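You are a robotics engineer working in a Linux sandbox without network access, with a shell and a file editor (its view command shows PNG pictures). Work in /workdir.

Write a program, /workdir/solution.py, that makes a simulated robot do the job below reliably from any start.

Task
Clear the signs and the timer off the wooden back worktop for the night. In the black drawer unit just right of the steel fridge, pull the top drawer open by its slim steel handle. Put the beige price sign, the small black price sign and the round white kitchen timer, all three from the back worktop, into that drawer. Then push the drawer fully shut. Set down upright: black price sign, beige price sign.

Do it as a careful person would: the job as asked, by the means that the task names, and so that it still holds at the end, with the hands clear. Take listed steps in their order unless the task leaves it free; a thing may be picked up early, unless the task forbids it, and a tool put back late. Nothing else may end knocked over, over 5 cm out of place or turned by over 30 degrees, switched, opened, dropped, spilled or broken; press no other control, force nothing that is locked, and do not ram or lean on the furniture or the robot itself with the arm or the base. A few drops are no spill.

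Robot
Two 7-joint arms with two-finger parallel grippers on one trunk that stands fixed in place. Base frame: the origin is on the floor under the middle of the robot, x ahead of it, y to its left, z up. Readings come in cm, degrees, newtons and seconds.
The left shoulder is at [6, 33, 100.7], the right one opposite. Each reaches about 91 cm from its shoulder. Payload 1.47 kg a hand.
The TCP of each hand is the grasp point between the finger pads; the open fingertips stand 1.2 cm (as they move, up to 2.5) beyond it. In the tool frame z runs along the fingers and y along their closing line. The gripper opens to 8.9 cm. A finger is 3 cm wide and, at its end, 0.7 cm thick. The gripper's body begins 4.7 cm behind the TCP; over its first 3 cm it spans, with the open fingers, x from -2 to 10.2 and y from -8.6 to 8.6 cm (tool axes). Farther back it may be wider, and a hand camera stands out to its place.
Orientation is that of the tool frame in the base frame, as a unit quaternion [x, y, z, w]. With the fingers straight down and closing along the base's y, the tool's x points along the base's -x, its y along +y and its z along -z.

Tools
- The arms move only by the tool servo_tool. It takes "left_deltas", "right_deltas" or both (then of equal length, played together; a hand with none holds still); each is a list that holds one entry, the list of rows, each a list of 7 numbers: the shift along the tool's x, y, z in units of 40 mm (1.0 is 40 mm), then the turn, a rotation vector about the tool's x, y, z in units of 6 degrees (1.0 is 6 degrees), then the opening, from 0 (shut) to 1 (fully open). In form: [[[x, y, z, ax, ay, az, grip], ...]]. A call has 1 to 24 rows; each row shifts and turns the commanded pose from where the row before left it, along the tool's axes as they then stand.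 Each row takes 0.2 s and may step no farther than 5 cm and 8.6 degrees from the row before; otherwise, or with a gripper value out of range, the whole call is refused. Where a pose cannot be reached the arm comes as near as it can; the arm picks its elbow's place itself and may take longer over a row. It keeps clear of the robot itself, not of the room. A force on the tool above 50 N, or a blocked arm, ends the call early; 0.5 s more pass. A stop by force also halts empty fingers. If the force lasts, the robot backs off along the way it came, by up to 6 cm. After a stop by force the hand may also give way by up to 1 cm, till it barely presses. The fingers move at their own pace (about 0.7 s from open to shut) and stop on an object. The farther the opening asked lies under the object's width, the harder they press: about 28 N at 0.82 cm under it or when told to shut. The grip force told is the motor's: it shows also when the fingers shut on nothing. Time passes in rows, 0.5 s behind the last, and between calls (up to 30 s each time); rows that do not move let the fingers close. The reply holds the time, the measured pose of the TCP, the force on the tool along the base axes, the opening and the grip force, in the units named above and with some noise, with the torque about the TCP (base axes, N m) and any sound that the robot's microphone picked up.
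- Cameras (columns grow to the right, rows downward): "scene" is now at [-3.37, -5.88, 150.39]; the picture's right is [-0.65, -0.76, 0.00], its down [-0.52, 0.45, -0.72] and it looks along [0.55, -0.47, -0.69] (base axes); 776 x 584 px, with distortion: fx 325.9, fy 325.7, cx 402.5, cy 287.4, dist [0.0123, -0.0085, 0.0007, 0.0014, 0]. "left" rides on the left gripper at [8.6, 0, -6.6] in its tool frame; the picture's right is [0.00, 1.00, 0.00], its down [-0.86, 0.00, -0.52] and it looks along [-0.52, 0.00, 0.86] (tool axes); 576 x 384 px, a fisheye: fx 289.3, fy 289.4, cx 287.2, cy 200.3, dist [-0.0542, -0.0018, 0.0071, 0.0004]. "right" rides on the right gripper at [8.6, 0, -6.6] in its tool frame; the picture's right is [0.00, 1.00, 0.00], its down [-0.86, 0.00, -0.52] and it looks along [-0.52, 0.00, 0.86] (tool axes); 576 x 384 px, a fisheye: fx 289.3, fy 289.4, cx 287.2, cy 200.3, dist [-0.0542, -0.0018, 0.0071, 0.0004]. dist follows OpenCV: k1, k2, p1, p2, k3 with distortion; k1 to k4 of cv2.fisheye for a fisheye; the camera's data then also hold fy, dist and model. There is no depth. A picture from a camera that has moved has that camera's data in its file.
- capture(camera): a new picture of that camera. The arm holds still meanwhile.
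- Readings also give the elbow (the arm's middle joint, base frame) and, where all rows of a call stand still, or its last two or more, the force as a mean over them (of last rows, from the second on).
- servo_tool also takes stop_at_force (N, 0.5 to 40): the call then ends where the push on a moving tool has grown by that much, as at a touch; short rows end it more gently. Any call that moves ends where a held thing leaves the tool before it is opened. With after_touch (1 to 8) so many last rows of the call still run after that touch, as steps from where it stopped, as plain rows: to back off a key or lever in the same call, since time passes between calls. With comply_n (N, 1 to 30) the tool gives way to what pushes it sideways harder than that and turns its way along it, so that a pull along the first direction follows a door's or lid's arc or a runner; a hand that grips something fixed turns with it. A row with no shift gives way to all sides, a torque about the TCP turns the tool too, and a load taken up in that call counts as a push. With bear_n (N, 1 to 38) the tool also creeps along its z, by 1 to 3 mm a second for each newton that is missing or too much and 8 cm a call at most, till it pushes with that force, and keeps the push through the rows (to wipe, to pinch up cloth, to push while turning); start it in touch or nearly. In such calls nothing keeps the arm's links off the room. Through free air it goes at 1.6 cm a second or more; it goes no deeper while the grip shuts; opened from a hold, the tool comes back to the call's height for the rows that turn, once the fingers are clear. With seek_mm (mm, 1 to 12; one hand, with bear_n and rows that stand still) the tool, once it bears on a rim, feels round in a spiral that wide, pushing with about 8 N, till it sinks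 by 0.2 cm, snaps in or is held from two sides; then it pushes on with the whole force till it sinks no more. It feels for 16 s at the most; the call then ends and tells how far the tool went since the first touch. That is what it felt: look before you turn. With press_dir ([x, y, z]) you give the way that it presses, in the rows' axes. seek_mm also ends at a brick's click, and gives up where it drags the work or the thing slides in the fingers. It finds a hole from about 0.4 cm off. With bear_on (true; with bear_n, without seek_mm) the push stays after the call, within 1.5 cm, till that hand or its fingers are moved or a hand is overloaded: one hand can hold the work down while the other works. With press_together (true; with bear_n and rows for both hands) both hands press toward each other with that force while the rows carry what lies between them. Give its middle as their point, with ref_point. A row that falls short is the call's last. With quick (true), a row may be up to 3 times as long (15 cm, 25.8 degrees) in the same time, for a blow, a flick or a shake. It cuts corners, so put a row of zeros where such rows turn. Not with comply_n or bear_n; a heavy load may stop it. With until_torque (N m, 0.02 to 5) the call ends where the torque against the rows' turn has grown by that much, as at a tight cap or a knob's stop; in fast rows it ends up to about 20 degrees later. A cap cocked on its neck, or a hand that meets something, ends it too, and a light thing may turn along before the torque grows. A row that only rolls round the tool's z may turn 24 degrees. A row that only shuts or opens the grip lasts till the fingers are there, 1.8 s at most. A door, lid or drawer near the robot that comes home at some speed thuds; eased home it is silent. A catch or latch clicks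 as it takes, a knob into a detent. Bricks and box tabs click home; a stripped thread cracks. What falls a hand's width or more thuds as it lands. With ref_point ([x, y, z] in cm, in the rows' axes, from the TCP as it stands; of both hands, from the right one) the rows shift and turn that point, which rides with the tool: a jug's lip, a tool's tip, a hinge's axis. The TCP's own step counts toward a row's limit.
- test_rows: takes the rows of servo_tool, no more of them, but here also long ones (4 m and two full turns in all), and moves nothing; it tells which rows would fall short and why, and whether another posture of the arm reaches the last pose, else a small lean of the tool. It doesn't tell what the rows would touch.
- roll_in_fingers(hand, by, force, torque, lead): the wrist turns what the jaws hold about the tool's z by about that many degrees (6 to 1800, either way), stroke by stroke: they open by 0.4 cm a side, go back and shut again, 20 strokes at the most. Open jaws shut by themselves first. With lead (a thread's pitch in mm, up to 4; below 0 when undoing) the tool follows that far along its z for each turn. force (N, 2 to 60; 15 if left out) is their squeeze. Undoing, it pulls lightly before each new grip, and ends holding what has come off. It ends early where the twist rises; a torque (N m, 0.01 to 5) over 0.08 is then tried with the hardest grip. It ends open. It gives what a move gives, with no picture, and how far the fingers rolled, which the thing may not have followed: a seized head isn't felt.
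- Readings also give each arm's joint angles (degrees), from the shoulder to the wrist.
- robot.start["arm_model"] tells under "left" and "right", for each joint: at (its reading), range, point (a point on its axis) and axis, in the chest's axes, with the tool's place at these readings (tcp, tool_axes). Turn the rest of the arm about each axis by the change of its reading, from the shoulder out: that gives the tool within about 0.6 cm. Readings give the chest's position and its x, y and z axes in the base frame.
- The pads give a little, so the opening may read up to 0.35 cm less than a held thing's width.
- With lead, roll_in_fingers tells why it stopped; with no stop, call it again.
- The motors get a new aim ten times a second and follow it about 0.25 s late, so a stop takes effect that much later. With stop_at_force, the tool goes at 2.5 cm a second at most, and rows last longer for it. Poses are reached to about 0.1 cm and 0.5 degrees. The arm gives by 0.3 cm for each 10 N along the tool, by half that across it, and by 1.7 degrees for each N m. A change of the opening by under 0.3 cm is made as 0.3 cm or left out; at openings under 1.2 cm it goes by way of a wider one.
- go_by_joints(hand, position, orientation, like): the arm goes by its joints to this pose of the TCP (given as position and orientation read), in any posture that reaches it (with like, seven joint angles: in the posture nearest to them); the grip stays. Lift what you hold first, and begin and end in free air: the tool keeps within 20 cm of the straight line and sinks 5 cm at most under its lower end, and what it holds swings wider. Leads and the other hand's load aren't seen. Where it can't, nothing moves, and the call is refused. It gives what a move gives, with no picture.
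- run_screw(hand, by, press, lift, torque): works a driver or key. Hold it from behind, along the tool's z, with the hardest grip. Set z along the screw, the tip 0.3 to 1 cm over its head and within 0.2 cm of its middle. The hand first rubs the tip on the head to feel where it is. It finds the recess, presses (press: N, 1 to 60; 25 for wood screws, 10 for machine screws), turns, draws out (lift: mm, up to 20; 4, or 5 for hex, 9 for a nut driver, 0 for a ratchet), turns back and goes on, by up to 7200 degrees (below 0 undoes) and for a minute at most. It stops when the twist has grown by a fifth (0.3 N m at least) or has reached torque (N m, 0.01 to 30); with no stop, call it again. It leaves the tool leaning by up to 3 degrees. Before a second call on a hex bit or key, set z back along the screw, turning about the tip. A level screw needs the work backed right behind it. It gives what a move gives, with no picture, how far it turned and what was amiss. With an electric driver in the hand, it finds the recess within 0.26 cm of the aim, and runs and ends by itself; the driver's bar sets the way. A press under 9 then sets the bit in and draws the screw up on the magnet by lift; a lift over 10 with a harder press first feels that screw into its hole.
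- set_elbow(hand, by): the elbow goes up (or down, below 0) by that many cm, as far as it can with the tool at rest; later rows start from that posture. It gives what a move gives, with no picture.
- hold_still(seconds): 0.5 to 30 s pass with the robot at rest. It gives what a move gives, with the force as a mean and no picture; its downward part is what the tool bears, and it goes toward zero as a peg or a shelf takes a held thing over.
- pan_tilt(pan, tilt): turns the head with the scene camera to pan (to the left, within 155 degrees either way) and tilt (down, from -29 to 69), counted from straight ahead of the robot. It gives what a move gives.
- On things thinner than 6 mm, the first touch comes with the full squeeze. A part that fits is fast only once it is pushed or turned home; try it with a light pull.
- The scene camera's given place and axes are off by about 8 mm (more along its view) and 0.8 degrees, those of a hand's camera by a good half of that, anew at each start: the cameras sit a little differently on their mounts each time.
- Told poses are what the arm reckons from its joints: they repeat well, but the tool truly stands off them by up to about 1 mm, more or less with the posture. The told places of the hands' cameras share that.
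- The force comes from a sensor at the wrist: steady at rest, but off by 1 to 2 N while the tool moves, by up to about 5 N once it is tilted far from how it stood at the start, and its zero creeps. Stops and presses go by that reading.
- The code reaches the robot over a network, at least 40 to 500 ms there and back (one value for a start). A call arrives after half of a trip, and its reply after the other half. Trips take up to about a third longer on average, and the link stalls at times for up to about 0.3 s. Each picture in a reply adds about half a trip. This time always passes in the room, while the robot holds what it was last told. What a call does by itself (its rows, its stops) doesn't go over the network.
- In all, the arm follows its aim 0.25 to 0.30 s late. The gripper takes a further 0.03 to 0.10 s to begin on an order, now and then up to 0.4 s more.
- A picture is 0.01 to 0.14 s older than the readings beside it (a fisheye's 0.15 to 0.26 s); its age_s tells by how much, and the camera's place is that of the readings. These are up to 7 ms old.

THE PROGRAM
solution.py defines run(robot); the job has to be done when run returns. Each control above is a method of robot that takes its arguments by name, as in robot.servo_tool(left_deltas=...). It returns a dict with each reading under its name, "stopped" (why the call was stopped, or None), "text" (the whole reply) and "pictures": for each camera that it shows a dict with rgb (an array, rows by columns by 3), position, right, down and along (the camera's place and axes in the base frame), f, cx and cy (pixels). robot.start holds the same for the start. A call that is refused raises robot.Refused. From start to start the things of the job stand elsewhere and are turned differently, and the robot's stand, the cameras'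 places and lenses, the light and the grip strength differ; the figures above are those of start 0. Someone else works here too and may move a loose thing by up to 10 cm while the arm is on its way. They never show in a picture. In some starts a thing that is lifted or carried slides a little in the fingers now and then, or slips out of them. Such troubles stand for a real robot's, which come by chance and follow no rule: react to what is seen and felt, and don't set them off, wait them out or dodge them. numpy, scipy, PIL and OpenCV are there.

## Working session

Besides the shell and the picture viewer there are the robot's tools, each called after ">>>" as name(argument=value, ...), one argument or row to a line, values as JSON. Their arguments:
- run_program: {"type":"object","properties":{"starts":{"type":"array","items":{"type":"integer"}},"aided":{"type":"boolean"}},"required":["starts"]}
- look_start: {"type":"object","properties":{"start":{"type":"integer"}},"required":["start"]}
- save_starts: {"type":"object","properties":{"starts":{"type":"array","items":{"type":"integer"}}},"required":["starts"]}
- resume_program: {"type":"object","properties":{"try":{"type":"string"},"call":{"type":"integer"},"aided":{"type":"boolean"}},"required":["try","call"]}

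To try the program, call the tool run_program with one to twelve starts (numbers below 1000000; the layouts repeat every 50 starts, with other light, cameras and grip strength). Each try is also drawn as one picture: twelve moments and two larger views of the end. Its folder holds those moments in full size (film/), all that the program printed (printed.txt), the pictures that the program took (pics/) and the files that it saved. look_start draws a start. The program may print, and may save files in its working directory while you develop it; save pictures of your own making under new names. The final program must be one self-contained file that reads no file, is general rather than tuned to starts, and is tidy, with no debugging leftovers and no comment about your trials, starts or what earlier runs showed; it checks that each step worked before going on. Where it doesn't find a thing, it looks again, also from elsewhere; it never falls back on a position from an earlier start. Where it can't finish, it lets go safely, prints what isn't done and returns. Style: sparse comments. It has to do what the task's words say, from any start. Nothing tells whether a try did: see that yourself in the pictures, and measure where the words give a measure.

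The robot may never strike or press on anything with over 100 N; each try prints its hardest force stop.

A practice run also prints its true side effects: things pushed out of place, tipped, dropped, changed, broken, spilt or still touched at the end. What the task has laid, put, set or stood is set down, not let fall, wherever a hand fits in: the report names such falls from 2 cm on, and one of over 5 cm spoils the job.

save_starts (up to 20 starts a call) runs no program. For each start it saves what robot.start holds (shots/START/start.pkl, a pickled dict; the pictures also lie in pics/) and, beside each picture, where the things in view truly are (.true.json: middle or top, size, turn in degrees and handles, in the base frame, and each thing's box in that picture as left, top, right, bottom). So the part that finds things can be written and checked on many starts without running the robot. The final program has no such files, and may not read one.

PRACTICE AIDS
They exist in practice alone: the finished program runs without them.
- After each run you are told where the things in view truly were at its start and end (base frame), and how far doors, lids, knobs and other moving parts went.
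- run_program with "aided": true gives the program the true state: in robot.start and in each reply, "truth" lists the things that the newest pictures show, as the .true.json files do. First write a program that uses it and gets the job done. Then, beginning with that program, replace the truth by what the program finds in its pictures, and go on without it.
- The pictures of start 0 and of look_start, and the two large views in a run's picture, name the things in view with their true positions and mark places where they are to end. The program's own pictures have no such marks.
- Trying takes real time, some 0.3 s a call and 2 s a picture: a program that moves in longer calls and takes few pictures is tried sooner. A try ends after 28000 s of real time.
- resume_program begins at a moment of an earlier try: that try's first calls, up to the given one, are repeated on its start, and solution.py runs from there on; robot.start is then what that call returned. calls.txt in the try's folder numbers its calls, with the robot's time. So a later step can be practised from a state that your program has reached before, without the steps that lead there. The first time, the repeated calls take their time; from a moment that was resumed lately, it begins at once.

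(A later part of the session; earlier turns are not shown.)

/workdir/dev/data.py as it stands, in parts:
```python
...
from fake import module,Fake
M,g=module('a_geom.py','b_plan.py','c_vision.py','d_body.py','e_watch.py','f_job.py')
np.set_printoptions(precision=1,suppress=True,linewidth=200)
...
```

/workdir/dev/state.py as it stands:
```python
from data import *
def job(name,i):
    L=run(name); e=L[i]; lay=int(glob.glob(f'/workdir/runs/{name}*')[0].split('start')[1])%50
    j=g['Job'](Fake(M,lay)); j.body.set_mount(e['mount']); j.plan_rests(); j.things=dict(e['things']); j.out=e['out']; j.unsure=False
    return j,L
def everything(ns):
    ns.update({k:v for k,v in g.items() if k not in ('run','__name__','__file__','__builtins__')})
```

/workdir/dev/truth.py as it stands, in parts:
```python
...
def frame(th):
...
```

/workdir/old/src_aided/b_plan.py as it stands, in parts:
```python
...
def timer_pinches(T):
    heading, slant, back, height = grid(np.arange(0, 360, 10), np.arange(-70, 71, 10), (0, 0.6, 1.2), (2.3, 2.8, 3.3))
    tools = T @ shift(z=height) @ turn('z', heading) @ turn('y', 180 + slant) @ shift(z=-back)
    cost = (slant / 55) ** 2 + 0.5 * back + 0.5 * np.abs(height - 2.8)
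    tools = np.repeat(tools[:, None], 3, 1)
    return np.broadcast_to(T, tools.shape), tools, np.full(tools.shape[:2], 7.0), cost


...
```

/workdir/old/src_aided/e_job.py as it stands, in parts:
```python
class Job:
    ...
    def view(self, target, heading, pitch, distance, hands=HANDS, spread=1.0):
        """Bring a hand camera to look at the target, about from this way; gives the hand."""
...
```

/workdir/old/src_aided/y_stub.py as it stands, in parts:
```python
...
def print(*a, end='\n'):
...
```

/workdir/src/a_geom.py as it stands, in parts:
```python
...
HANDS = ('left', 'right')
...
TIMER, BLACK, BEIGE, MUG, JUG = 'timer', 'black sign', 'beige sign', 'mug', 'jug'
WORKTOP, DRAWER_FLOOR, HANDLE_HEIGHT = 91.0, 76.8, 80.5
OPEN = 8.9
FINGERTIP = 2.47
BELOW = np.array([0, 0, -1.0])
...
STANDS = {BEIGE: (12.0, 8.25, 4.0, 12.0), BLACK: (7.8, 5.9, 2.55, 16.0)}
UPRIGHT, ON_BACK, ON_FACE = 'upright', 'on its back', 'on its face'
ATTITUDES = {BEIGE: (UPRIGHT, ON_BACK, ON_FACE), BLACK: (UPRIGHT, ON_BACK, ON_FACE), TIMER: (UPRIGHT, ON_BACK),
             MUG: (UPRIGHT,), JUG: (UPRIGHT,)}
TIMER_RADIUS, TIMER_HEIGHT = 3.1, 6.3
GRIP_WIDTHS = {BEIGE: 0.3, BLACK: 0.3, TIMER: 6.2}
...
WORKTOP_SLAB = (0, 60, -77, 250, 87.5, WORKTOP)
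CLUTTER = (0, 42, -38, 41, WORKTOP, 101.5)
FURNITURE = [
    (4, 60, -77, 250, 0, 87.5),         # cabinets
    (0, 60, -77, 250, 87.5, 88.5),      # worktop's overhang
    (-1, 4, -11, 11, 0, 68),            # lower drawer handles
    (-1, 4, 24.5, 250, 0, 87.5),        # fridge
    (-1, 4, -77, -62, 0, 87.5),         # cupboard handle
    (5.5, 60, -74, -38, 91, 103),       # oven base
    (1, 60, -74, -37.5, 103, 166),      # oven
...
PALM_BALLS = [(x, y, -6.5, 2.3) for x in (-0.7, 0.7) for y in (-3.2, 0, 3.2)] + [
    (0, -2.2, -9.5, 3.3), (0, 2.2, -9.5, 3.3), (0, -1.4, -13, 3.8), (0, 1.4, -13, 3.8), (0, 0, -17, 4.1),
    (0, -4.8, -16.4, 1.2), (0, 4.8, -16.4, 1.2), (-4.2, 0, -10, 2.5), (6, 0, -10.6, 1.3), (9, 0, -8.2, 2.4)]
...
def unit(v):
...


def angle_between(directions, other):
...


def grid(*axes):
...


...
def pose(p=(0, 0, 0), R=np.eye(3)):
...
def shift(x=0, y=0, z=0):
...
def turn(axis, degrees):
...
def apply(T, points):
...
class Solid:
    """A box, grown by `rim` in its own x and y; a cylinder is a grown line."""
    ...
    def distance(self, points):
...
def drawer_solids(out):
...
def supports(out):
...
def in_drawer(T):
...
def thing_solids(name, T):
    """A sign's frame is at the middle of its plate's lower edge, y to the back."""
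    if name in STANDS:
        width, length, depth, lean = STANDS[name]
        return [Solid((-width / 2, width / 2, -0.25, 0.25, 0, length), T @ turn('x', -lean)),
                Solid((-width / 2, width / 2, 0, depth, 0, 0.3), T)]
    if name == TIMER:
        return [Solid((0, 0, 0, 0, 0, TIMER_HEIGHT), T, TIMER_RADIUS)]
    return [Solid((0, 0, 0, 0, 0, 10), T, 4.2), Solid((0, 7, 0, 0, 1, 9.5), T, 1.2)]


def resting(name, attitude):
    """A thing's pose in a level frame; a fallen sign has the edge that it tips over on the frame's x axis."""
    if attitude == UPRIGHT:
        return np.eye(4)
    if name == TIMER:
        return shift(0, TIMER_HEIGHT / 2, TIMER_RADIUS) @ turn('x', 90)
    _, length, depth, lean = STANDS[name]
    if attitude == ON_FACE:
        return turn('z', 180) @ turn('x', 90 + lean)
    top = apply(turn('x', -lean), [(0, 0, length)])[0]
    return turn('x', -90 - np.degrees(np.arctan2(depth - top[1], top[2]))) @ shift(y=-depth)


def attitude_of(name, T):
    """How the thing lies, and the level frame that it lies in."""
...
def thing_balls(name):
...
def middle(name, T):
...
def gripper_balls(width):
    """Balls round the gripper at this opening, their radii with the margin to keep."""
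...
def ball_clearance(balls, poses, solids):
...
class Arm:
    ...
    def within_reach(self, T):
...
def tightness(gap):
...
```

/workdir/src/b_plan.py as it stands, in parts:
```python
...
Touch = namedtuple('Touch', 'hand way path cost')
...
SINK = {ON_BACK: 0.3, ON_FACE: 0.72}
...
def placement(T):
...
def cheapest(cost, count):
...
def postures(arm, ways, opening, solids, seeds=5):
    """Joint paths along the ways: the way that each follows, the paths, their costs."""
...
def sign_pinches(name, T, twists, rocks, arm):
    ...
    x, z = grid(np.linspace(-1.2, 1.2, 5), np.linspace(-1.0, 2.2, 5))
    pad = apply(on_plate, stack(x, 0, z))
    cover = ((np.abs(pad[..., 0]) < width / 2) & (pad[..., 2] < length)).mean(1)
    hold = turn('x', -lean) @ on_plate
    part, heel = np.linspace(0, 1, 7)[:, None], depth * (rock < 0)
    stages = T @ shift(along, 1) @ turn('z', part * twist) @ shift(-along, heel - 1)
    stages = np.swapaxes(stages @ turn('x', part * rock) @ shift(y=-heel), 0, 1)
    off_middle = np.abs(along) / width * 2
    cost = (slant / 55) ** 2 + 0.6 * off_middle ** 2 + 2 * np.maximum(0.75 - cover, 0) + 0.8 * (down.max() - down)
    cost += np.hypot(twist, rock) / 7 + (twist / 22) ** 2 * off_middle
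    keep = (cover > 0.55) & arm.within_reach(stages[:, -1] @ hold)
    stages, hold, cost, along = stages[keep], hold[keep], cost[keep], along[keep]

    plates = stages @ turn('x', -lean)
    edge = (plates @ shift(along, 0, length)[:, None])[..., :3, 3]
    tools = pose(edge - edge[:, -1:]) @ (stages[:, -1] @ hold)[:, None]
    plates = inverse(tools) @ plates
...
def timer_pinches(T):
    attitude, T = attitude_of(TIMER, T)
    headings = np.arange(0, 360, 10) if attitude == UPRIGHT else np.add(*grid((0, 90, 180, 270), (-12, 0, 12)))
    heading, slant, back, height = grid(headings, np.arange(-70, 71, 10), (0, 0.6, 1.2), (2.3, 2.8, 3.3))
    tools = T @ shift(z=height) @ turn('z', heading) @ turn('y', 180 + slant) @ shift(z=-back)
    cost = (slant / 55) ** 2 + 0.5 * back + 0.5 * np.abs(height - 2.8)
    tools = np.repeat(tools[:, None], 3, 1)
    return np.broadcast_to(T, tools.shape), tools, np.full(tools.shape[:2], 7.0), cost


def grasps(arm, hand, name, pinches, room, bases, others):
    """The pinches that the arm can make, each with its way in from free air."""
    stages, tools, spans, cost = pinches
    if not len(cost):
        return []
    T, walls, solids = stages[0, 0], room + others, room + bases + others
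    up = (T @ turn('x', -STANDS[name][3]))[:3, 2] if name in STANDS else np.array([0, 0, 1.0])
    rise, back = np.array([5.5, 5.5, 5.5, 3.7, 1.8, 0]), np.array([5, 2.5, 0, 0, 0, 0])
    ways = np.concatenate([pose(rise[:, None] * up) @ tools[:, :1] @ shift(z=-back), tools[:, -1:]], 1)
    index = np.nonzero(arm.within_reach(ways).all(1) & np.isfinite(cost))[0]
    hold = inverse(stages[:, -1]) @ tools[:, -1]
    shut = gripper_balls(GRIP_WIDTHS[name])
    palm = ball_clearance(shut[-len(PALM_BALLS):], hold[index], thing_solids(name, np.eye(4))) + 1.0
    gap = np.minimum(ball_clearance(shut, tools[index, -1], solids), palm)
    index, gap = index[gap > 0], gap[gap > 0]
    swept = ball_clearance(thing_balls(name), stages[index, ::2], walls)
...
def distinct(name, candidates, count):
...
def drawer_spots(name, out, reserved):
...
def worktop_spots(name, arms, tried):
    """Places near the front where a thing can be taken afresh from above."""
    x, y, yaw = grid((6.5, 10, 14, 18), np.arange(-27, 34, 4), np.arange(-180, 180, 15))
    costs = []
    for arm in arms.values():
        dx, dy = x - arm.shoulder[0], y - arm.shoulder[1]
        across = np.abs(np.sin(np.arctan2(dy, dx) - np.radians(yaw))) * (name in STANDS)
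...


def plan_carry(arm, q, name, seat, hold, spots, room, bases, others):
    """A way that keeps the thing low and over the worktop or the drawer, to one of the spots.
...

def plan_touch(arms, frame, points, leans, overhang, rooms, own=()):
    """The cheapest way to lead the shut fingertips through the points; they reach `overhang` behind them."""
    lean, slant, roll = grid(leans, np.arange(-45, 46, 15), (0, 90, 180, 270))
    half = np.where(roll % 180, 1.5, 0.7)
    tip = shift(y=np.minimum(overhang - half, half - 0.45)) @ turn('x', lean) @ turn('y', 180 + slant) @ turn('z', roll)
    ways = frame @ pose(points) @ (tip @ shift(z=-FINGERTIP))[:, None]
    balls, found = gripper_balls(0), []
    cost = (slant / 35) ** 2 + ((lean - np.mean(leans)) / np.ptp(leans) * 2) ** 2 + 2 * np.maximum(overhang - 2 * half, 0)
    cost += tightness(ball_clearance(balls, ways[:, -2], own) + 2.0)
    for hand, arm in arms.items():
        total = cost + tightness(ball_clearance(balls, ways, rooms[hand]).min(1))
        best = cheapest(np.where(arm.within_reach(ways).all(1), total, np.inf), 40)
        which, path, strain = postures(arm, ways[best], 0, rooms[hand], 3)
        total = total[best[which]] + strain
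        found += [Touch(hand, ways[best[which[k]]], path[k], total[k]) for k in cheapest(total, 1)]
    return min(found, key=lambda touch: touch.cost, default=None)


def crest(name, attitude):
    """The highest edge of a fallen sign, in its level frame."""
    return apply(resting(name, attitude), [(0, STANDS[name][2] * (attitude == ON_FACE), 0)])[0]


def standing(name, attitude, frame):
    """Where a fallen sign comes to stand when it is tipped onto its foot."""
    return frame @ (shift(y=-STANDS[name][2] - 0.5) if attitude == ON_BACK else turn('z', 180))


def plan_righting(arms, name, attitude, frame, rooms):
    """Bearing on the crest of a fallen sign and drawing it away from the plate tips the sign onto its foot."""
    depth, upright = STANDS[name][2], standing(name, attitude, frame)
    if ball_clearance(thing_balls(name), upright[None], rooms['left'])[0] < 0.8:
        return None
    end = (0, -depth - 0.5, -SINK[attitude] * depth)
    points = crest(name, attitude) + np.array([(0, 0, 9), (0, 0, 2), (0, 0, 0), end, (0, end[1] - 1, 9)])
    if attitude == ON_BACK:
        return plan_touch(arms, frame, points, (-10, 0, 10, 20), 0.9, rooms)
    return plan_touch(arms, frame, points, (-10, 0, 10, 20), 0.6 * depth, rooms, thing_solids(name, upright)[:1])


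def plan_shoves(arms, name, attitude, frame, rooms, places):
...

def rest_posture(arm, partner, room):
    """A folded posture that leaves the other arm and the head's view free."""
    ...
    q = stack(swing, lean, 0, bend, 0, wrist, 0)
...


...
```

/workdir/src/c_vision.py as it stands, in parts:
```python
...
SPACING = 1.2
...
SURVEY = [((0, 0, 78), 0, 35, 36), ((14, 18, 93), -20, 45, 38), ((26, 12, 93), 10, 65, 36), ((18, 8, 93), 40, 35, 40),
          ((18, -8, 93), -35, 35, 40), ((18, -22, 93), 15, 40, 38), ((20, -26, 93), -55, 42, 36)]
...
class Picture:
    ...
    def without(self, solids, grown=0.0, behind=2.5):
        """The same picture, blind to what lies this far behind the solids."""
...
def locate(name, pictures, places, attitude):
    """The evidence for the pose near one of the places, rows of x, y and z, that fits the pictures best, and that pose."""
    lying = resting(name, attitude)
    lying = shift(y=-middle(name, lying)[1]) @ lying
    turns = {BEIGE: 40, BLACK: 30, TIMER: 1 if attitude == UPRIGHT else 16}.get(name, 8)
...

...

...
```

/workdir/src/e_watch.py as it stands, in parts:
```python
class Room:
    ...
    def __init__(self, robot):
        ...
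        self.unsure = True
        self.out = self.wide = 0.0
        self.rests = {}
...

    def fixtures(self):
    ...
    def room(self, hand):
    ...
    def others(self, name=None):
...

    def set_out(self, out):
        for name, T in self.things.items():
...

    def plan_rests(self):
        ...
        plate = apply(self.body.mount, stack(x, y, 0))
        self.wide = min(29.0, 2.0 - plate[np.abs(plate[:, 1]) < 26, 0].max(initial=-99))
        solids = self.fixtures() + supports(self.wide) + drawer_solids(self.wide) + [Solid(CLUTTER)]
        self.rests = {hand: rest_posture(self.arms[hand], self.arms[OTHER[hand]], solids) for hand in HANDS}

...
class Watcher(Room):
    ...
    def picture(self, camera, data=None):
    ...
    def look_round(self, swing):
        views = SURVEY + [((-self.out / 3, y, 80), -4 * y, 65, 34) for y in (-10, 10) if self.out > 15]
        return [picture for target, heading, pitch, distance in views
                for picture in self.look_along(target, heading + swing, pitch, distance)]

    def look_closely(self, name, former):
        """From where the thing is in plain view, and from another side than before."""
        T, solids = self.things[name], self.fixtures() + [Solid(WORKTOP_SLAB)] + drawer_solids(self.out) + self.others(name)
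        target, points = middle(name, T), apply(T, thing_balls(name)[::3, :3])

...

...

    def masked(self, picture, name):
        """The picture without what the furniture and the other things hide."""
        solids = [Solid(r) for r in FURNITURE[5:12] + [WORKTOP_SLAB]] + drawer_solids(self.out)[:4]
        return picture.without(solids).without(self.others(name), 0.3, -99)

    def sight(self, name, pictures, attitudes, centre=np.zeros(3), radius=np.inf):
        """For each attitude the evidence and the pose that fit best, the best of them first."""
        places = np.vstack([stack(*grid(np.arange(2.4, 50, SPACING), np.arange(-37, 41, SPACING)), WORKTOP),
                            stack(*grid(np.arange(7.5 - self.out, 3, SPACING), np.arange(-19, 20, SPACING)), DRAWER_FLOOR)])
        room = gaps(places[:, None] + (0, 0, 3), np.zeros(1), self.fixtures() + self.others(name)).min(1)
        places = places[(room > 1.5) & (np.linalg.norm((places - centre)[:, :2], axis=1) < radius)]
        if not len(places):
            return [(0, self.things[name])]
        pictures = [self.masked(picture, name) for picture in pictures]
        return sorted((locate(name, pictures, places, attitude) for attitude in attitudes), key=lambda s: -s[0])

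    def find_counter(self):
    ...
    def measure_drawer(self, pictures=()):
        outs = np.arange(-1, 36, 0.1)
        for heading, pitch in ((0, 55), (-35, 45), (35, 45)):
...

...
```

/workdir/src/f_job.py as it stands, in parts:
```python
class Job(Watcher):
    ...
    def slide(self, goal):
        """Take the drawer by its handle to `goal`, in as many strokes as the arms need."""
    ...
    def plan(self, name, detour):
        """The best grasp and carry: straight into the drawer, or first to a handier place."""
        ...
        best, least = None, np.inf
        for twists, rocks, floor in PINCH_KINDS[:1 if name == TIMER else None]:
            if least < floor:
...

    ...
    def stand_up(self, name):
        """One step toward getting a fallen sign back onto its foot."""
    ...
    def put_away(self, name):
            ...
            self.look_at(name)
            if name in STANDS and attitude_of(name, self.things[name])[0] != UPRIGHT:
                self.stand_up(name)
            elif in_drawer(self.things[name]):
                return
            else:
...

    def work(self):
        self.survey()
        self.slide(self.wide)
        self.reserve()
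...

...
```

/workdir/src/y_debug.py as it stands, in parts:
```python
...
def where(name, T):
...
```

View /tmp/sheet.png

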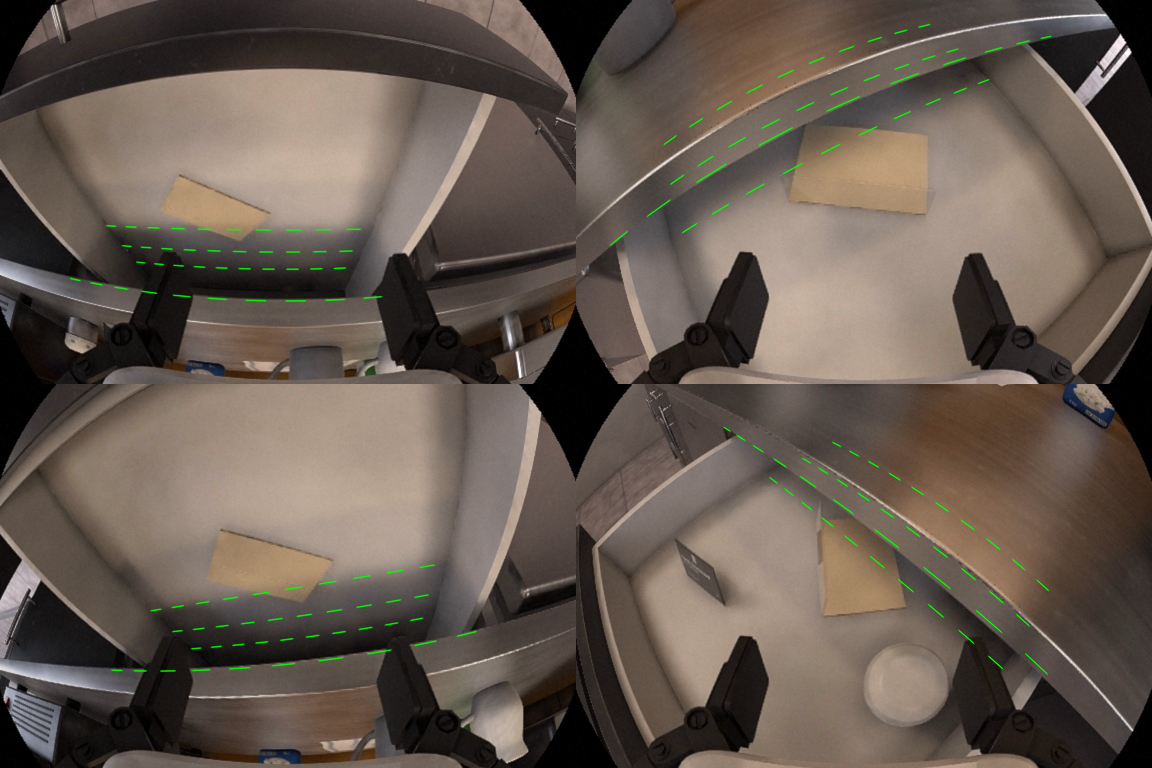

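```bash
cd /workdir; cat > /tmp/ed.py <<'E'
import re
def sub(f,a,b,n=1):
    s=open('/workdir/src/'+f).read(); assert s.count(a)==n,(f,a,s.count(a)); open('/workdir/src/'+f,'w').write(s.replace(a,b))
E
cat > /tmp/e1.py <<'E'
from ed import sub
sub('a_geom.py',"""UPRIGHT, ON_BACK, ON_FACE = 'upright', 'on its back', 'on its face'
ATTITUDES = {BEIGE: (UPRIGHT, ON_BACK, ON_FACE), BLACK: (UPRIGHT, ON_BACK, ON_FACE), TIMER: (UPRIGHT, ON_BACK),
             MUG: (UPRIGHT,), JUG: (UPRIGHT,)}
""","""UPRIGHT, ON_BACK, ON_FACE, ON_LEFT, ON_RIGHT = SIGN_ATTITUDES = 'upright', 'back', 'face', 'left', 'right'
ATTITUDES = {BEIGE: SIGN_ATTITUDES, BLACK: SIGN_ATTITUDES, TIMER: (UPRIGHT, ON_LEFT), MUG: (UPRIGHT,), JUG: (UPRIGHT,)}
""")
sub('a_geom.py',"""FURNITURE = [
    (4, 60, -77, 250, 0, 87.5),         # cabinets
    (0, 60, -77, 250, 87.5, 88.5),      # worktop's overhang
    (-1, 4, -11, 11, 0, 68),            # lower drawer handles
    (-1, 4, 24.5, 250, 0, 87.5),        # fridge
    (-1, 4, -77, -62, 0, 87.5),         # cupboard handle
    (5.5,""","""TOWEL = (29, 60, -2, 24, WORKTOP, 92)
ON_WORKTOP = [
    (5.5,""")
sub('a_geom.py',"""   # sugar
""","""   # sugar
]
FURNITURE = ON_WORKTOP + [
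    (4, 60, -77, 250, 0, 87.5),         # cabinets
    (0, 60, -77, 250, 87.5, 88.5),      # worktop's overhang
    (-1, 4, -11, 11, 0, 68),            # lower drawer handles
    (-1, 4, 24.5, 250, 0, 87.5),        # fridge
    (-1, 4, -77, -62, 0, 87.5),         # cupboard handle
""")
sub('a_geom.py',"""    if name == TIMER:
        return shift(0, TIMER_HEIGHT / 2, TIMER_RADIUS) @ turn('x', 90)
""","""    if attitude in (ON_LEFT, ON_RIGHT):
        return shift(z=STANDS[name][0] / 2 if name in STANDS else TIMER_RADIUS) @ turn('y', 90 if attitude == ON_RIGHT else -90)
""")
sub('a_geom.py',"""a fallen sign has the edge that it tips over on the frame's x axis.""","""a sign that lies flat has the edge that it tips over on the frame's x axis.""")
sub('b_plan.py',"cost = (slant / 55) ** 2 + 0.6 * off_middle","cost = (slant / 78) ** 2 + 0.6 * off_middle")
sub('b_plan.py',"""    attitude, T = attitude_of(TIMER, T)
    headings = np.arange(0, 360, 10) if attitude == UPRIGHT else np.add(*grid((0, 90, 180, 270), (-12, 0, 12)))
    heading, slant, back, height = grid(headings, np.arange(-70, 71, 10), (0, 0.6, 1.2), (2.3, 2.8, 3.3))
""","""    heading, slant, back, height = grid(np.arange(0, 360, 10), np.arange(-70, 71, 10), (0, 0.6, 1.2), (2.3, 2.8, 3.3))
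""")
sub('b_plan.py',"cost = (slant / 55) ** 2 + 0.5 * back","cost = (slant / 78) ** 2 + 0.5 * back")
sub('b_plan.py',"""    up = (T @ turn('x', -STANDS[name][3]))[:3, 2] if name in STANDS else np.array([0, 0, 1.0])
""","""    normal = (T @ turn('x', -STANDS[name][3]))[:3, 1] if name in STANDS else np.zeros(3)
    up = unit(-BELOW - normal[2] * normal)
    cost = cost + (angle_between(tools[:, 0, :3, 2], -up) / 78) ** 2
""")
sub('c_vision.py',"lying = shift(y=-middle(name, lying)[1]) @ lying","lying = shift(*-middle(name, lying)[:2]) @ lying")
sub('e_watch.py',"self.out = self.wide = 0.0","self.out = self.widest = 0.0")
sub('e_watch.py',"""        self.wide = min(29.0, 2.0 - plate[np.abs(plate[:, 1]) < 26, 0].max(initial=-99))
        solids = self.fixtures() + supports(self.wide) + drawer_solids(self.wide) + [Solid(CLUTTER)]
""","""        self.widest = min(38.0, 2.0 - plate[np.abs(plate[:, 1]) < 26, 0].max(initial=-99))
        solids = self.fixtures() + supports(self.widest) + drawer_solids(self.widest) + [Solid(CLUTTER)]
""")
sub('e_watch.py',"""    def set_out(self, out):""","""    def screens(self):
        \"\"\"The furniture that may hide a thing from view.\"\"\"
        return [Solid(r) for r in ON_WORKTOP + [WORKTOP_SLAB]] + drawer_solids(self.out)[:4]

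    def set_out(self, out):""")
sub('e_watch.py',"""        views = SURVEY + [((-self.out / 3, y, 80), -4 * y, 65, 34) for y in (-10, 10) if self.out > 15]
""","""        inside = [((-self.out / 2, y, 80), -4 * y, 65, 34) for y in (-10, 10)] + [((4, 0, 78), -swing / 2, 35, 32)]
        views = SURVEY + inside * (self.out > 15)
""")
sub('e_watch.py',"self.things[name], self.fixtures() + [Solid(WORKTOP_SLAB)] + drawer_solids(self.out) + self.others(name)","self.things[name], self.screens() + self.others(name)")
sub('e_watch.py',"""        solids = [Solid(r) for r in FURNITURE[5:12] + [WORKTOP_SLAB]] + drawer_solids(self.out)[:4]
        return picture.without(solids).without""","""        return picture.without(self.screens()).without""")
sub('e_watch.py',"""np.arange(7.5 - self.out, 3, SPACING)""","""np.arange(8.4 - self.out, 14, SPACING)""")
sub('e_watch.py',"""np.zeros(1), self.fixtures() + self.others(name)).min(1)
        places = places[(room > 1.5) & (np.linalg.norm((places - centre)[:, :2], axis=1) < radius)]
        if not len(places):
            return [(0, self.things[name])]
        pictures = [self.masked(picture, name) for picture in pictures]
        return sorted((locate(name, pictures, places, attitude) for attitude in attitudes), key=lambda s: -s[0])
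""","""np.zeros(1), self.screens() + self.others(name)).min(1)
        places = places[(room > 1.4) & (np.linalg.norm((places - centre)[:, :2], axis=1) < radius)]
        bare = places[Solid(TOWEL).distance(places) > 0.1]
        if not len(bare):
            return [(0, self.things[name])]
        pictures = [self.masked(picture, name) for picture in pictures]
        return sorted((locate(name, pictures, places if a == UPRIGHT else bare, a) for a in attitudes), key=lambda s: -s[0])
""")
sub('e_watch.py',"outs = np.arange(-1, 36, 0.1)","outs = np.arange(-1, 44, 0.1)")
sub('f_job.py',"self.slide(self.wide)","self.slide(min(self.widest, 29))")
sub('f_job.py',"PINCH_KINDS[:1 if name == TIMER else None]:","PINCH_KINDS[:None if name in STANDS and attitude_of(name, T)[0] == UPRIGHT else 1]:")
sub('f_job.py',"""            if name in STANDS and attitude_of(name, self.things[name])[0] != UPRIGHT:
                self.stand_up(name)
            elif in_drawer(self.things[name]):
""","""            attitude, _ = attitude_of(name, self.things[name])
            if attitude in (ON_BACK, ON_FACE):
                self.stand_up(name)
            elif attitude == UPRIGHT and in_drawer(self.things[name]):
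""")
E
cd /tmp && python3 e1.py; cd /workdir; cat > /tmp/a.py <<'E'
import sys; sys.path.insert(0,'/workdir/dev')
from state import *
everything(globals())
for rn,pt,ns in (('029_start62',(-18.2,12,-160),(33,34)),('029_start64',(-7.6,-1.6,6.3),(31,32)),('029_start65',(-6.2,-5,154),(30,31)),('029_start68',(-16.9,-11.4,-64),(55,56))):
    j,L=job(rn,ns[1]); t=time.time()
    r=j.sight(TIMER,[picture(L[i]) for i in ns],ATTITUDES[TIMER],np.array(pt),15); j.things[TIMER]=r[0][1]
    print(rn,j.widest,[round(a) for a,_ in r],placement(r[0][1]),time.time()-t)
    p=j.plan(TIMER,5)
    if p: print('  ',p[0].hand,p[0].cost,angle_between(p[0].way[-1][:3,2],BELOW),p[1].cost,placement(p[1].end),angle_between(p[1].way[-1][:3,2],BELOW),time.time()-t)
j,L=job('029_start68',58)
for ns in ((57,58),(55,56)):
    t=time.time(); r=j.sight(BLACK,[picture(L[i]) for i in ns],ATTITUDES[BLACK],np.array((-10,-5,0)),15); print([(round(a),attitude_of(BLACK,T)[0],placement(T)) for a,T in r],time.time()-t)
print([t for t in L[58]['truth'] if t['name']=='price sign'], L[58]['mount'])
E
python3 /tmp/a.py; grep -A8 "DROP black" runs/029_start68/notes.txt | cut -c1-150
```

```text
029_start62 38.0 [229, 35] [-17.1   9.   79.9 -70.1  -0.  -90. ] 1.4127449989318848
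029_start64 38.0 [306, 61] [ -7.8   1.5  79.9  93.8   0.  -90. ] 1.410609245300293
029_start65 38.0 [239, 31] [  -7.6   -7.8   79.9 -115.8    0.   -90. ] 1.4464166164398193
029_start68 38.0 [371, 26] [-14.  -10.   79.9  26.2   0.  -90. ] 1.4470021724700928
[(63, 'upright', array([-17.7,  -5.9,  76.8, -37.7,   0. ,   0. ])), (62, 'right', array([-20.4,  -2.9,  80.7, -53.8,   0. ,  90. ])), (61, 'left', array([-15.7,  -6.6,  80.7, -21.6,   0. , -90. ])), (43, 'back', array([  4.8,   3.9,  93.5, -75.8, -80.7, 180. ])), (41, 'face', array([  -0.3,   -2.1,   91. , -113.7,   74. ,  180. ]))] 2.0429799556732178
[(104, 'right', array([ -15.2,  -14.2,   80.7, -103. ,    0. ,   90. ])), (103, 'left', array([-15.2, -14.3,  80.7, 108.9,   0. , -90. ])), (64, 'back', array([ -21.1,  -16.4,   79.3,   91.6,  -80.7, -180. ])), (58, 'upright', array([-14. , -16.7,  76.8,  96.7,   0. ,   0. ])), (56, 'face', array([ -19.5,  -14.2,   76.8, -179.7,   74. , -180. ]))] 2.1055986881256104
[{'name': 'price sign', 'centre': [42.0, -32.9, 80.6], 'size': [7.8, 2.7, 5.7], 'yaw': 164.0, 'tilt': 90, 'foot_top_z': [76.7, 84.5]}] [[  1.   -0.    0.  -57. ]
 [  0.    1.    0.   15.6]
 [  0.    0.    1.    0. ]
 [  0.    0.    0.    1. ]]
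DROP black sign 22 [ -6.2 -17.4  90.7 -15.5 -35.2  -0.4]
 sight black sign [22] [-17.2 -17.5  76.8 104.6] on its face [62, 60, 41]
 sight black sign [22, 23] [-17.2 -17.5  76.8 104.6] on its face [48, 42, 35]
 sight black sign [22, 23, 24] [ -20.   -17.3   76.8 -166.6] on its back [68, 57, 38]
 sight black sign [22, 23, 24, 25] [-15.5 -17.7  76.8 -92.7]  [77, 38, 36]
UNCONFIRMED black sign
WRONG black sign true [-14.8 -16.4  80.6] 156.00 mine [-20.2 -18.3  77.1] [-17.2 -17.5  76.8 104.6] on its face
 sight black sign [26, 27, 28, 29, 30, 31, 32, 33, 34] [35.3  0.3 91.   6.9] on its face [94, 88, 63]
 sight black sign [35] [ 32.8   1.7  91.  179. ]  [55, 45, 40]
```

```bash
cd /workdir; cat > /tmp/a.py <<'E'
import sys; sys.path.insert(0,'/workdir/dev')
from state import *
everything(globals())
for rn,pt,ns in (('029_start62',(-18.2,12,-160),(33,34)),('029_start64',(-7.6,-1.6,6.3),(31,32)),('029_start65',(-6.2,-5,154),(30,31)),('029_start68',(-16.9,-11.4,-64),(55,56))):
    j,L=job(rn,ns[1]); t=time.time(); name=TIMER
    r=j.sight(TIMER,[picture(L[i]) for i in ns],ATTITUDES[TIMER],np.array(pt),15); j.things[TIMER]=T=r[0][1]
    others,bases=j.others(name),supports(j.out); rooms = {hand: j.room(hand) + drawer_solids(j.out) for hand in HANDS}
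    found=[]
    for hand,arm in j.arms.items(): found+=grasps(arm,hand,name,timer_pinches(T),rooms[hand],bases,others)
    print(rn,len(found),{k:placement(v)[[0,1,3]] for k,v in j.things.items() if in_drawer(v)})
    for gr in distinct(name,found,8):
        c=[plan_carry(j.arms[gr.hand], gr.path[-1], name, gr.seat, gr.hold, sp, rooms[gr.hand], bases, others) for sp in (drawer_spots(name,j.out,[]),worktop_spots(name,j.arms,[]))]
        print('   ',gr.hand,round(gr.cost,1),round(angle_between(gr.way[-1][:3,2],BELOW)),gr.hold[2,:3].round(2).tolist(),[x and round(x.cost,1) for x in c])
E
python3 /tmp/a.py;  python3 dev/data.py 029_start68 '(-15,-17,80)' '[22,23,24,25]' 80
```

```text
029_start62 0 {'timer': array([-17.1,   9. , -70.1]), 'beige sign': array([ -7. ,  -6.2, -42.4]), 'black sign': array([-15.3, -12.9, -24.5])}
029_start64 0 {'timer': array([-7.8,  1.5, 93.8]), 'beige sign': array([-11.2, -12.2,  31.1]), 'black sign': array([ -15.5,   -0.1, -135.1])}
029_start65 0 {'timer': array([  -7.6,   -7.8, -115.8]), 'beige sign': array([-11.6,   7.5, -61.3]), 'black sign': array([ -17.7,    2.4, -119.6])}
029_start68 0 {'timer': array([-14. , -10. ,  26.2]), 'beige sign': array([-13.6,  10. , -75.3])}
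```

View /tmp/sheet.png

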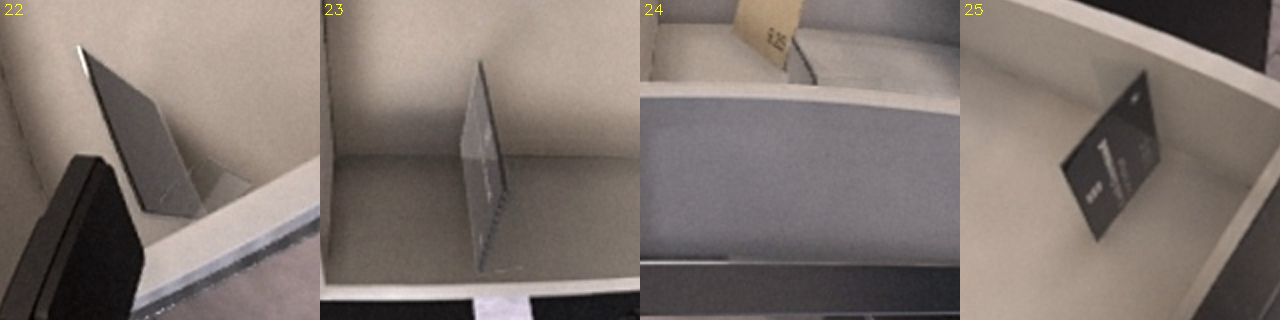

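```bash
cd /workdir; cat > /tmp/a.py <<'E'
import sys; sys.path.insert(0,'/workdir/dev')
from state import *
everything(globals())
for rn,pt,ns in (('029_start64',(-7.6,-1.6,6.3),(31,32)),('029_start65',(-6.2,-5,154),(30,31)),('029_start68',(-16.9,-11.4,-64),(55,56))):
    j,L=job(rn,ns[1]); t=time.time(); name=TIMER
    r=j.sight(TIMER,[picture(L[i]) for i in ns],ATTITUDES[TIMER],np.array(pt),15); j.things[TIMER]=T=r[0][1]
    others,bases=j.others(name),supports(j.out); rooms = {hand: j.room(hand) + drawer_solids(j.out) for hand in HANDS}
    stages,tools,spans,cost=timer_pinches(T); tools=tools[:,0]
    b=gripper_balls(OPEN); rise, back = np.array([5.5, 5.5, 5.5, 3.7, 1.8, 0]), np.array([5, 2.5, 0, 0, 0, 0])
    ways=pose(rise[:, None] * -BELOW) @ tools[:, None] @ shift(z=-back)
    c={'bases':ball_clearance(b,tools,bases),'others':ball_clearance(b,ways,others).min(1),'room':ball_clearance(b,ways,rooms['left']).min(1),'inside':ball_clearance(b[:-len(PALM_BALLS)],ways,thing_solids(name,T)).min(1)+.1,
      'palm':ball_clearance(b[-len(PALM_BALLS):],tools,thing_solids(name,T))+1}
    print(rn,{k:int((v>0).sum()) for k,v in c.items()}); ok=np.ones(len(tools),bool)
    for k in ('bases','inside','palm','room','others'): ok&=c[k]>0; print('  ',k,ok.sum(),np.unique(angle_between(tools[ok,:3,2],BELOW).round(-1)))
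E
python3 /tmp/a.py
```

```text
029_start64 {'bases': 92, 'others': 506, 'room': 371, 'inside': 1322, 'palm': 4356}
   bases 92 [20. 30. 40. 50. 60.]
   inside 92 [20. 30. 40. 50. 60.]
   palm 77 [20. 30. 40. 50. 60.]
   room 33 [30. 40. 50.]
   others 0 []
029_start65 {'bases': 0, 'others': 1175, 'room': 459, 'inside': 1322, 'palm': 4356}
   bases 0 []
   inside 0 []
   palm 0 []
   room 0 []
   others 0 []
029_start68 {'bases': 430, 'others': 4860, 'room': 0, 'inside': 1322, 'palm': 4356}
   bases 430 [20. 30. 40. 50. 60. 70. 80.]
   inside 430 [20. 30. 40. 50. 60. 70. 80.]
   palm 391 [20. 30. 40. 50. 60. 70. 80.]
   room 0 []
   others 0 []
```

```bash
cd /tmp; cat > e2.py <<'E'
from ed import sub
sub('b_plan.py',"np.arange(-70, 71, 10), (0, 0.6, 1.2)","np.arange(-100, 101, 10), (0, 0.6, 1.2)")
sub('b_plan.py',"grid((6.5, 10, 14, 18),","grid((4.5 if name == TIMER else 6.5, 10, 14, 18),")
E
python3 e2.py; cd /workdir; cat > /tmp/a.py <<'E'
import sys; sys.path.insert(0,'/workdir/dev')
from state import *
everything(globals())
for rn,pt,ns in (('029_start62',(-18.2,12,-160),(33,34)),('029_start64',(-7.6,-1.6,6.3),(31,32)),('029_start65',(-6.2,-5,154),(30,31)),('029_start68',(-16.9,-11.4,-64),(55,56))):
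    j,L=job(rn,ns[1]); t=time.time(); name=TIMER
    r=j.sight(TIMER,[picture(L[i]) for i in ns],ATTITUDES[TIMER],np.array(pt),15); j.things[TIMER]=T=r[0][1]
    for out in (j.out,38):
        j.set_out(out); T=j.things[name]
        others,bases=j.others(name),supports(j.out); rooms = {hand: j.room(hand) + drawer_solids(j.out) for hand in HANDS}
        found=[]
        for hand,arm in j.arms.items(): found+=grasps(arm,hand,name,timer_pinches(T),rooms[hand],bases,others)
        print(rn,out,len(found),{k:placement(v)[[0,1,3]] for k,v in j.things.items() if in_drawer(v)})
        for gr in distinct(name,found,8):
            c=[plan_carry(j.arms[gr.hand], gr.path[-1], name, gr.seat, gr.hold, sp, rooms[gr.hand], bases, others) for sp in (drawer_spots(name,j.out,[]),worktop_spots(name,j.arms,[]))]
            print('   ',gr.hand,round(gr.cost,1),round(angle_between(gr.way[-1][:3,2],BELOW)),gr.hold[2,:3].round(2).tolist(),[x and round(float(x.cost),1) for x in c])
E
python3 /tmp/a.py
```

```text
029_start62 28.999999999999993 0 {'timer': array([-17.1,   9. , -70.1]), 'beige sign': array([ -7. ,  -6.2, -42.4]), 'black sign': array([-15.3, -12.9, -24.5])}
029_start62 38 0 {'timer': array([-26.1,   9. , -70.1]), 'beige sign': array([-16. ,  -6.2, -42.4]), 'black sign': array([-24.3, -12.9, -24.5])}
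029_start64 28.799999999999994 0 {'timer': array([-7.8,  1.5, 93.8]), 'beige sign': array([-11.2, -12.2,  31.1]), 'black sign': array([ -15.5,   -0.1, -135.1])}
029_start64 38 600 {'timer': array([-17. ,   1.5,  93.8]), 'beige sign': array([-20.4, -12.2,  31.1]), 'black sign': array([ -24.7,   -0.1, -135.1])}
    left 4.6 22 [-0.98, -0.0, -0.17] [None, 6.1]
    left 4.7 22 [0.98, 0.0, -0.17] [None, 5.1]
    right 4.9 22 [-0.98, -0.0, -0.17] [None, 4.4]
    right 5.0 22 [0.98, 0.0, -0.17] [None, 4.3]
    right 5.1 20 [-1.0, -0.0, 0.0] [None, 5.2]
    right 5.1 20 [1.0, 0.0, -0.0] [None, 4.6]
    left 5.1 20 [1.0, 0.0, -0.0] [None, 8.4]
    left 5.1 28 [0.94, 0.0, -0.34] [10.8, 3.8]
029_start65 29.099999999999994 369 {'timer': array([  -7.6,   -7.8, -115.8]), 'beige sign': array([-11.6,   7.5, -61.3]), 'black sign': array([ -17.7,    2.4, -119.6])}
    left 4.6 20 [1.0, -0.0, -0.0] [None, 7.6]
    left 4.7 20 [-1.0, 0.0, 0.0] [None, 11.4]
    right 4.7 20 [1.0, -0.0, -0.0] [None, 7.5]
    right 5.2 22 [0.98, -0.0, 0.17] [None, None]
    left 5.3 22 [0.98, -0.0, 0.17] [None, None]
    left 5.4 22 [-0.98, 0.0, 0.17] [None, None]
    right 5.8 22 [-0.98, 0.0, 0.17] [None, None]
    right 6.3 22 [0.98, -0.0, -0.17] [None, 4.5]
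029_start65 38 600 {'timer': array([ -16.5,   -7.8, -115.8]), 'beige sign': array([-20.5,   7.5, -61.3]), 'black sign': array([ -26.6,    2.4, -119.6])}
    right 2.5 10 [0.98, -0.0, -0.17] [None, 2.0]
    left 2.5 0 [1.0, -0.0, -0.0] [None, 5.6]
    left 2.6 0 [-1.0, 0.0, 0.0] [None, 9.5]
    right 2.6 0 [1.0, -0.0, -0.0] [None, None]
    left 2.6 10 [-0.98, 0.0, -0.17] [None, 3.8]
    left 2.7 20 [-0.94, 0.0, -0.34] [None, 4.1]
    left 2.8 20 [0.94, -0.0, -0.34] [None, 3.8]
    left 2.8 10 [0.98, -0.0, -0.17] [None, 3.5]
029_start68 28.899999999999995 469 {'timer': array([-14. , -10. ,  26.2]), 'beige sign': array([-13.6,  10. , -75.3])}
    left 3.1 10 [-0.98, 0.0, 0.17] [None, None]
    right 3.1 10 [-0.98, 0.0, 0.17] [None, None]
    left 3.2 0 [-1.0, 0.0, 0.0] [None, None]
    right 3.7 0 [-1.0, 0.0, 0.0] [None, 13.5]
    right 6.2 14 [0.98, -0.0, 0.17] [None, None]
    left 6.4 10 [0.98, -0.0, 0.17] [None, None]
029_start68 38 379 {'timer': array([-23.1, -10. ,  26.2]), 'beige sign': array([-22.7,  10. , -75.3])}
    left 3.2 10 [-0.98, 0.0, 0.17] [None, None]
    left 3.2 0 [-1.0, 0.0, 0.0] [None, None]
    right 4.7 10 [-0.98, 0.0, 0.17] [None, None]
    left 6.4 10 [0.98, -0.0, 0.17] [None, None]
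    right 7.5 14 [0.98, -0.0, 0.17] [None, None]
    right 9.1 10 [-1.0, 0.0, 0.0] [None, None]
```

```bash
cd /tmp; cat > e3.py <<'E'
from ed import sub
s=open('/workdir/src/b_plan.py').read()
a=s.index('def plan_touch'); b=s.index('def rest_posture')
new='''def plan_touch(arms, frame, points, leans, overhang, rooms, own=()):
    """The cheapest way to lead the shut fingertips through the points; they reach `overhang` behind them.

    The hand is to be clear of the `own` solids at the last point but one.
    """
    lean, slant, roll = grid(leans, np.arange(-60, 61, 15), (0, 90, 180, 270))
    half = np.where(roll % 180, 1.5, 0.7)
    tip = shift(y=np.minimum(overhang - half, half - 0.45)) @ turn('x', lean) @ turn('y', 180 + slant) @ turn('z', roll)
    ways = frame @ pose(points) @ (tip @ shift(z=-FINGERTIP))[:, None]
    balls, found = gripper_balls(0), []
    cost = (slant / 35) ** 2 + ((lean - np.mean(leans)) / np.ptp(leans) * 2) ** 2 + 2 * np.maximum(overhang - 2 * half, 0)
    cost += tightness(ball_clearance(balls, ways[:, -2], own) + 1.0)
    for hand, arm in arms.items():
        total = cost + tightness(ball_clearance(balls, ways, rooms[hand]).min(1))
        best = cheapest(np.where(arm.within_reach(ways).all(1), total, np.inf), 40)
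        which, path, strain = postures(arm, ways[best], 0, rooms[hand], 3)
        total = total[best[which]] + strain
        found += [Touch(hand, ways[best[which[k]]], path[k], total[k]) for k in cheapest(total, 1)]
    return min(found, key=lambda touch: touch.cost, default=None)


def crest(name, attitude):
    """The highest edge of a fallen sign, in its level frame."""
    return apply(resting(name, attitude), [(0, STANDS[name][2] * (attitude == ON_FACE), 0)])[0]


def standing(name, attitude, frame):
    """Where a fallen sign comes to stand when it is tipped onto its foot."""
    return frame @ (shift(y=-STANDS[name][2] - 0.5) if attitude == ON_BACK else turn('z', 180))


def plan_righting(arms, name, attitude, frame, rooms):
    """Bearing on the crest of a fallen sign and drawing it away from the plate tips the sign onto its foot."""
    depth, upright = STANDS[name][2], standing(name, attitude, frame)
    if ball_clearance(thing_balls(name), upright[None], rooms['left'])[0] < 0.8:
        return None
    end = (0, -depth - 0.5, -SINK[attitude] * depth)
    points = crest(name, attitude) + np.array([(0, 0, 9), (0, 0, 2), (0, 0, 0), end, (0, end[1] - 1, 9)])
    if attitude == ON_BACK:
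        return plan_touch(arms, frame, points, (-10, 0, 10, 20), 0.9, rooms)
    return plan_touch(arms, frame, points, (-10, 0, 10), 0.6 * depth, rooms, thing_solids(name, upright @ shift(y=-1))[:1])


def plan_shoves(arms, name, attitude, frame, rooms, places):
    """Ways to bring a fallen sign to a near place with room to right it, each with the force to bear on it.

    The fingers push its foot from either side, or drag it by its plate or its crest.
    """
    width, length, _, lean = STANDS[name]
    moves = places - apply(frame, [(0, 2, 0)])[0] * (1, 1, 0) - (0, 0, frame[2, 3])
    body = resting(name, attitude)
    gap = ball_clearance(thing_balls(name), pose(moves) @ frame @ body, rooms['left'])
    for move in moves[cheapest(np.linalg.norm(moves, axis=1) + 3 * tightness(gap - 1.0), 14)]:
        righting = np.linalg.norm(move) > 1.5 and plan_righting(arms, name, attitude, pose(move) @ frame, rooms)
        if not righting or righting.cost > 6:
            continue
        foot = thing_solids(name, pose(move) @ frame @ body)[1:] * (attitude == ON_FACE)
        move = move @ frame[:3, :3]
        ahead = unit(move)[1]
        options = []
        for x in (0, -0.3 * width, 0.3 * width):
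            if ahead > 0.6:
                options.append(((x, 0, 0.8), move + (0, 0.9, 0), 15, -0.9, (), 0))
            if ahead < -0.6 and attitude == ON_FACE:
                options.append(((x, 3.2, 1.0), move - (0, 2, 0), 15, 3, foot, 0))
        for part in (0 if attitude == ON_BACK and ahead > 0 else 0.4, 0.7):
            options.append((apply(body @ turn('x', -lean), [(0, 0, part * length)])[0], move, 45, 0.8, foot, 5))
        for point, way, tilt, overhang, own, force in options:
            steps = np.array([0.5 * way + (0, 0, 11), (0, 0, 2.5 if force else 5), (0, 0, 0), way, way + (0, 0, 11)])
            shove = plan_touch(arms, frame, point + steps, np.arange(-tilt, tilt + 1, 15), overhang, rooms, own)
            if shove:
                yield shove, force
                break


'''
open('/workdir/src/b_plan.py','w').write(s[:a]+new+s[b:])
E
python3 e3.py
```

```text
(no output)
```

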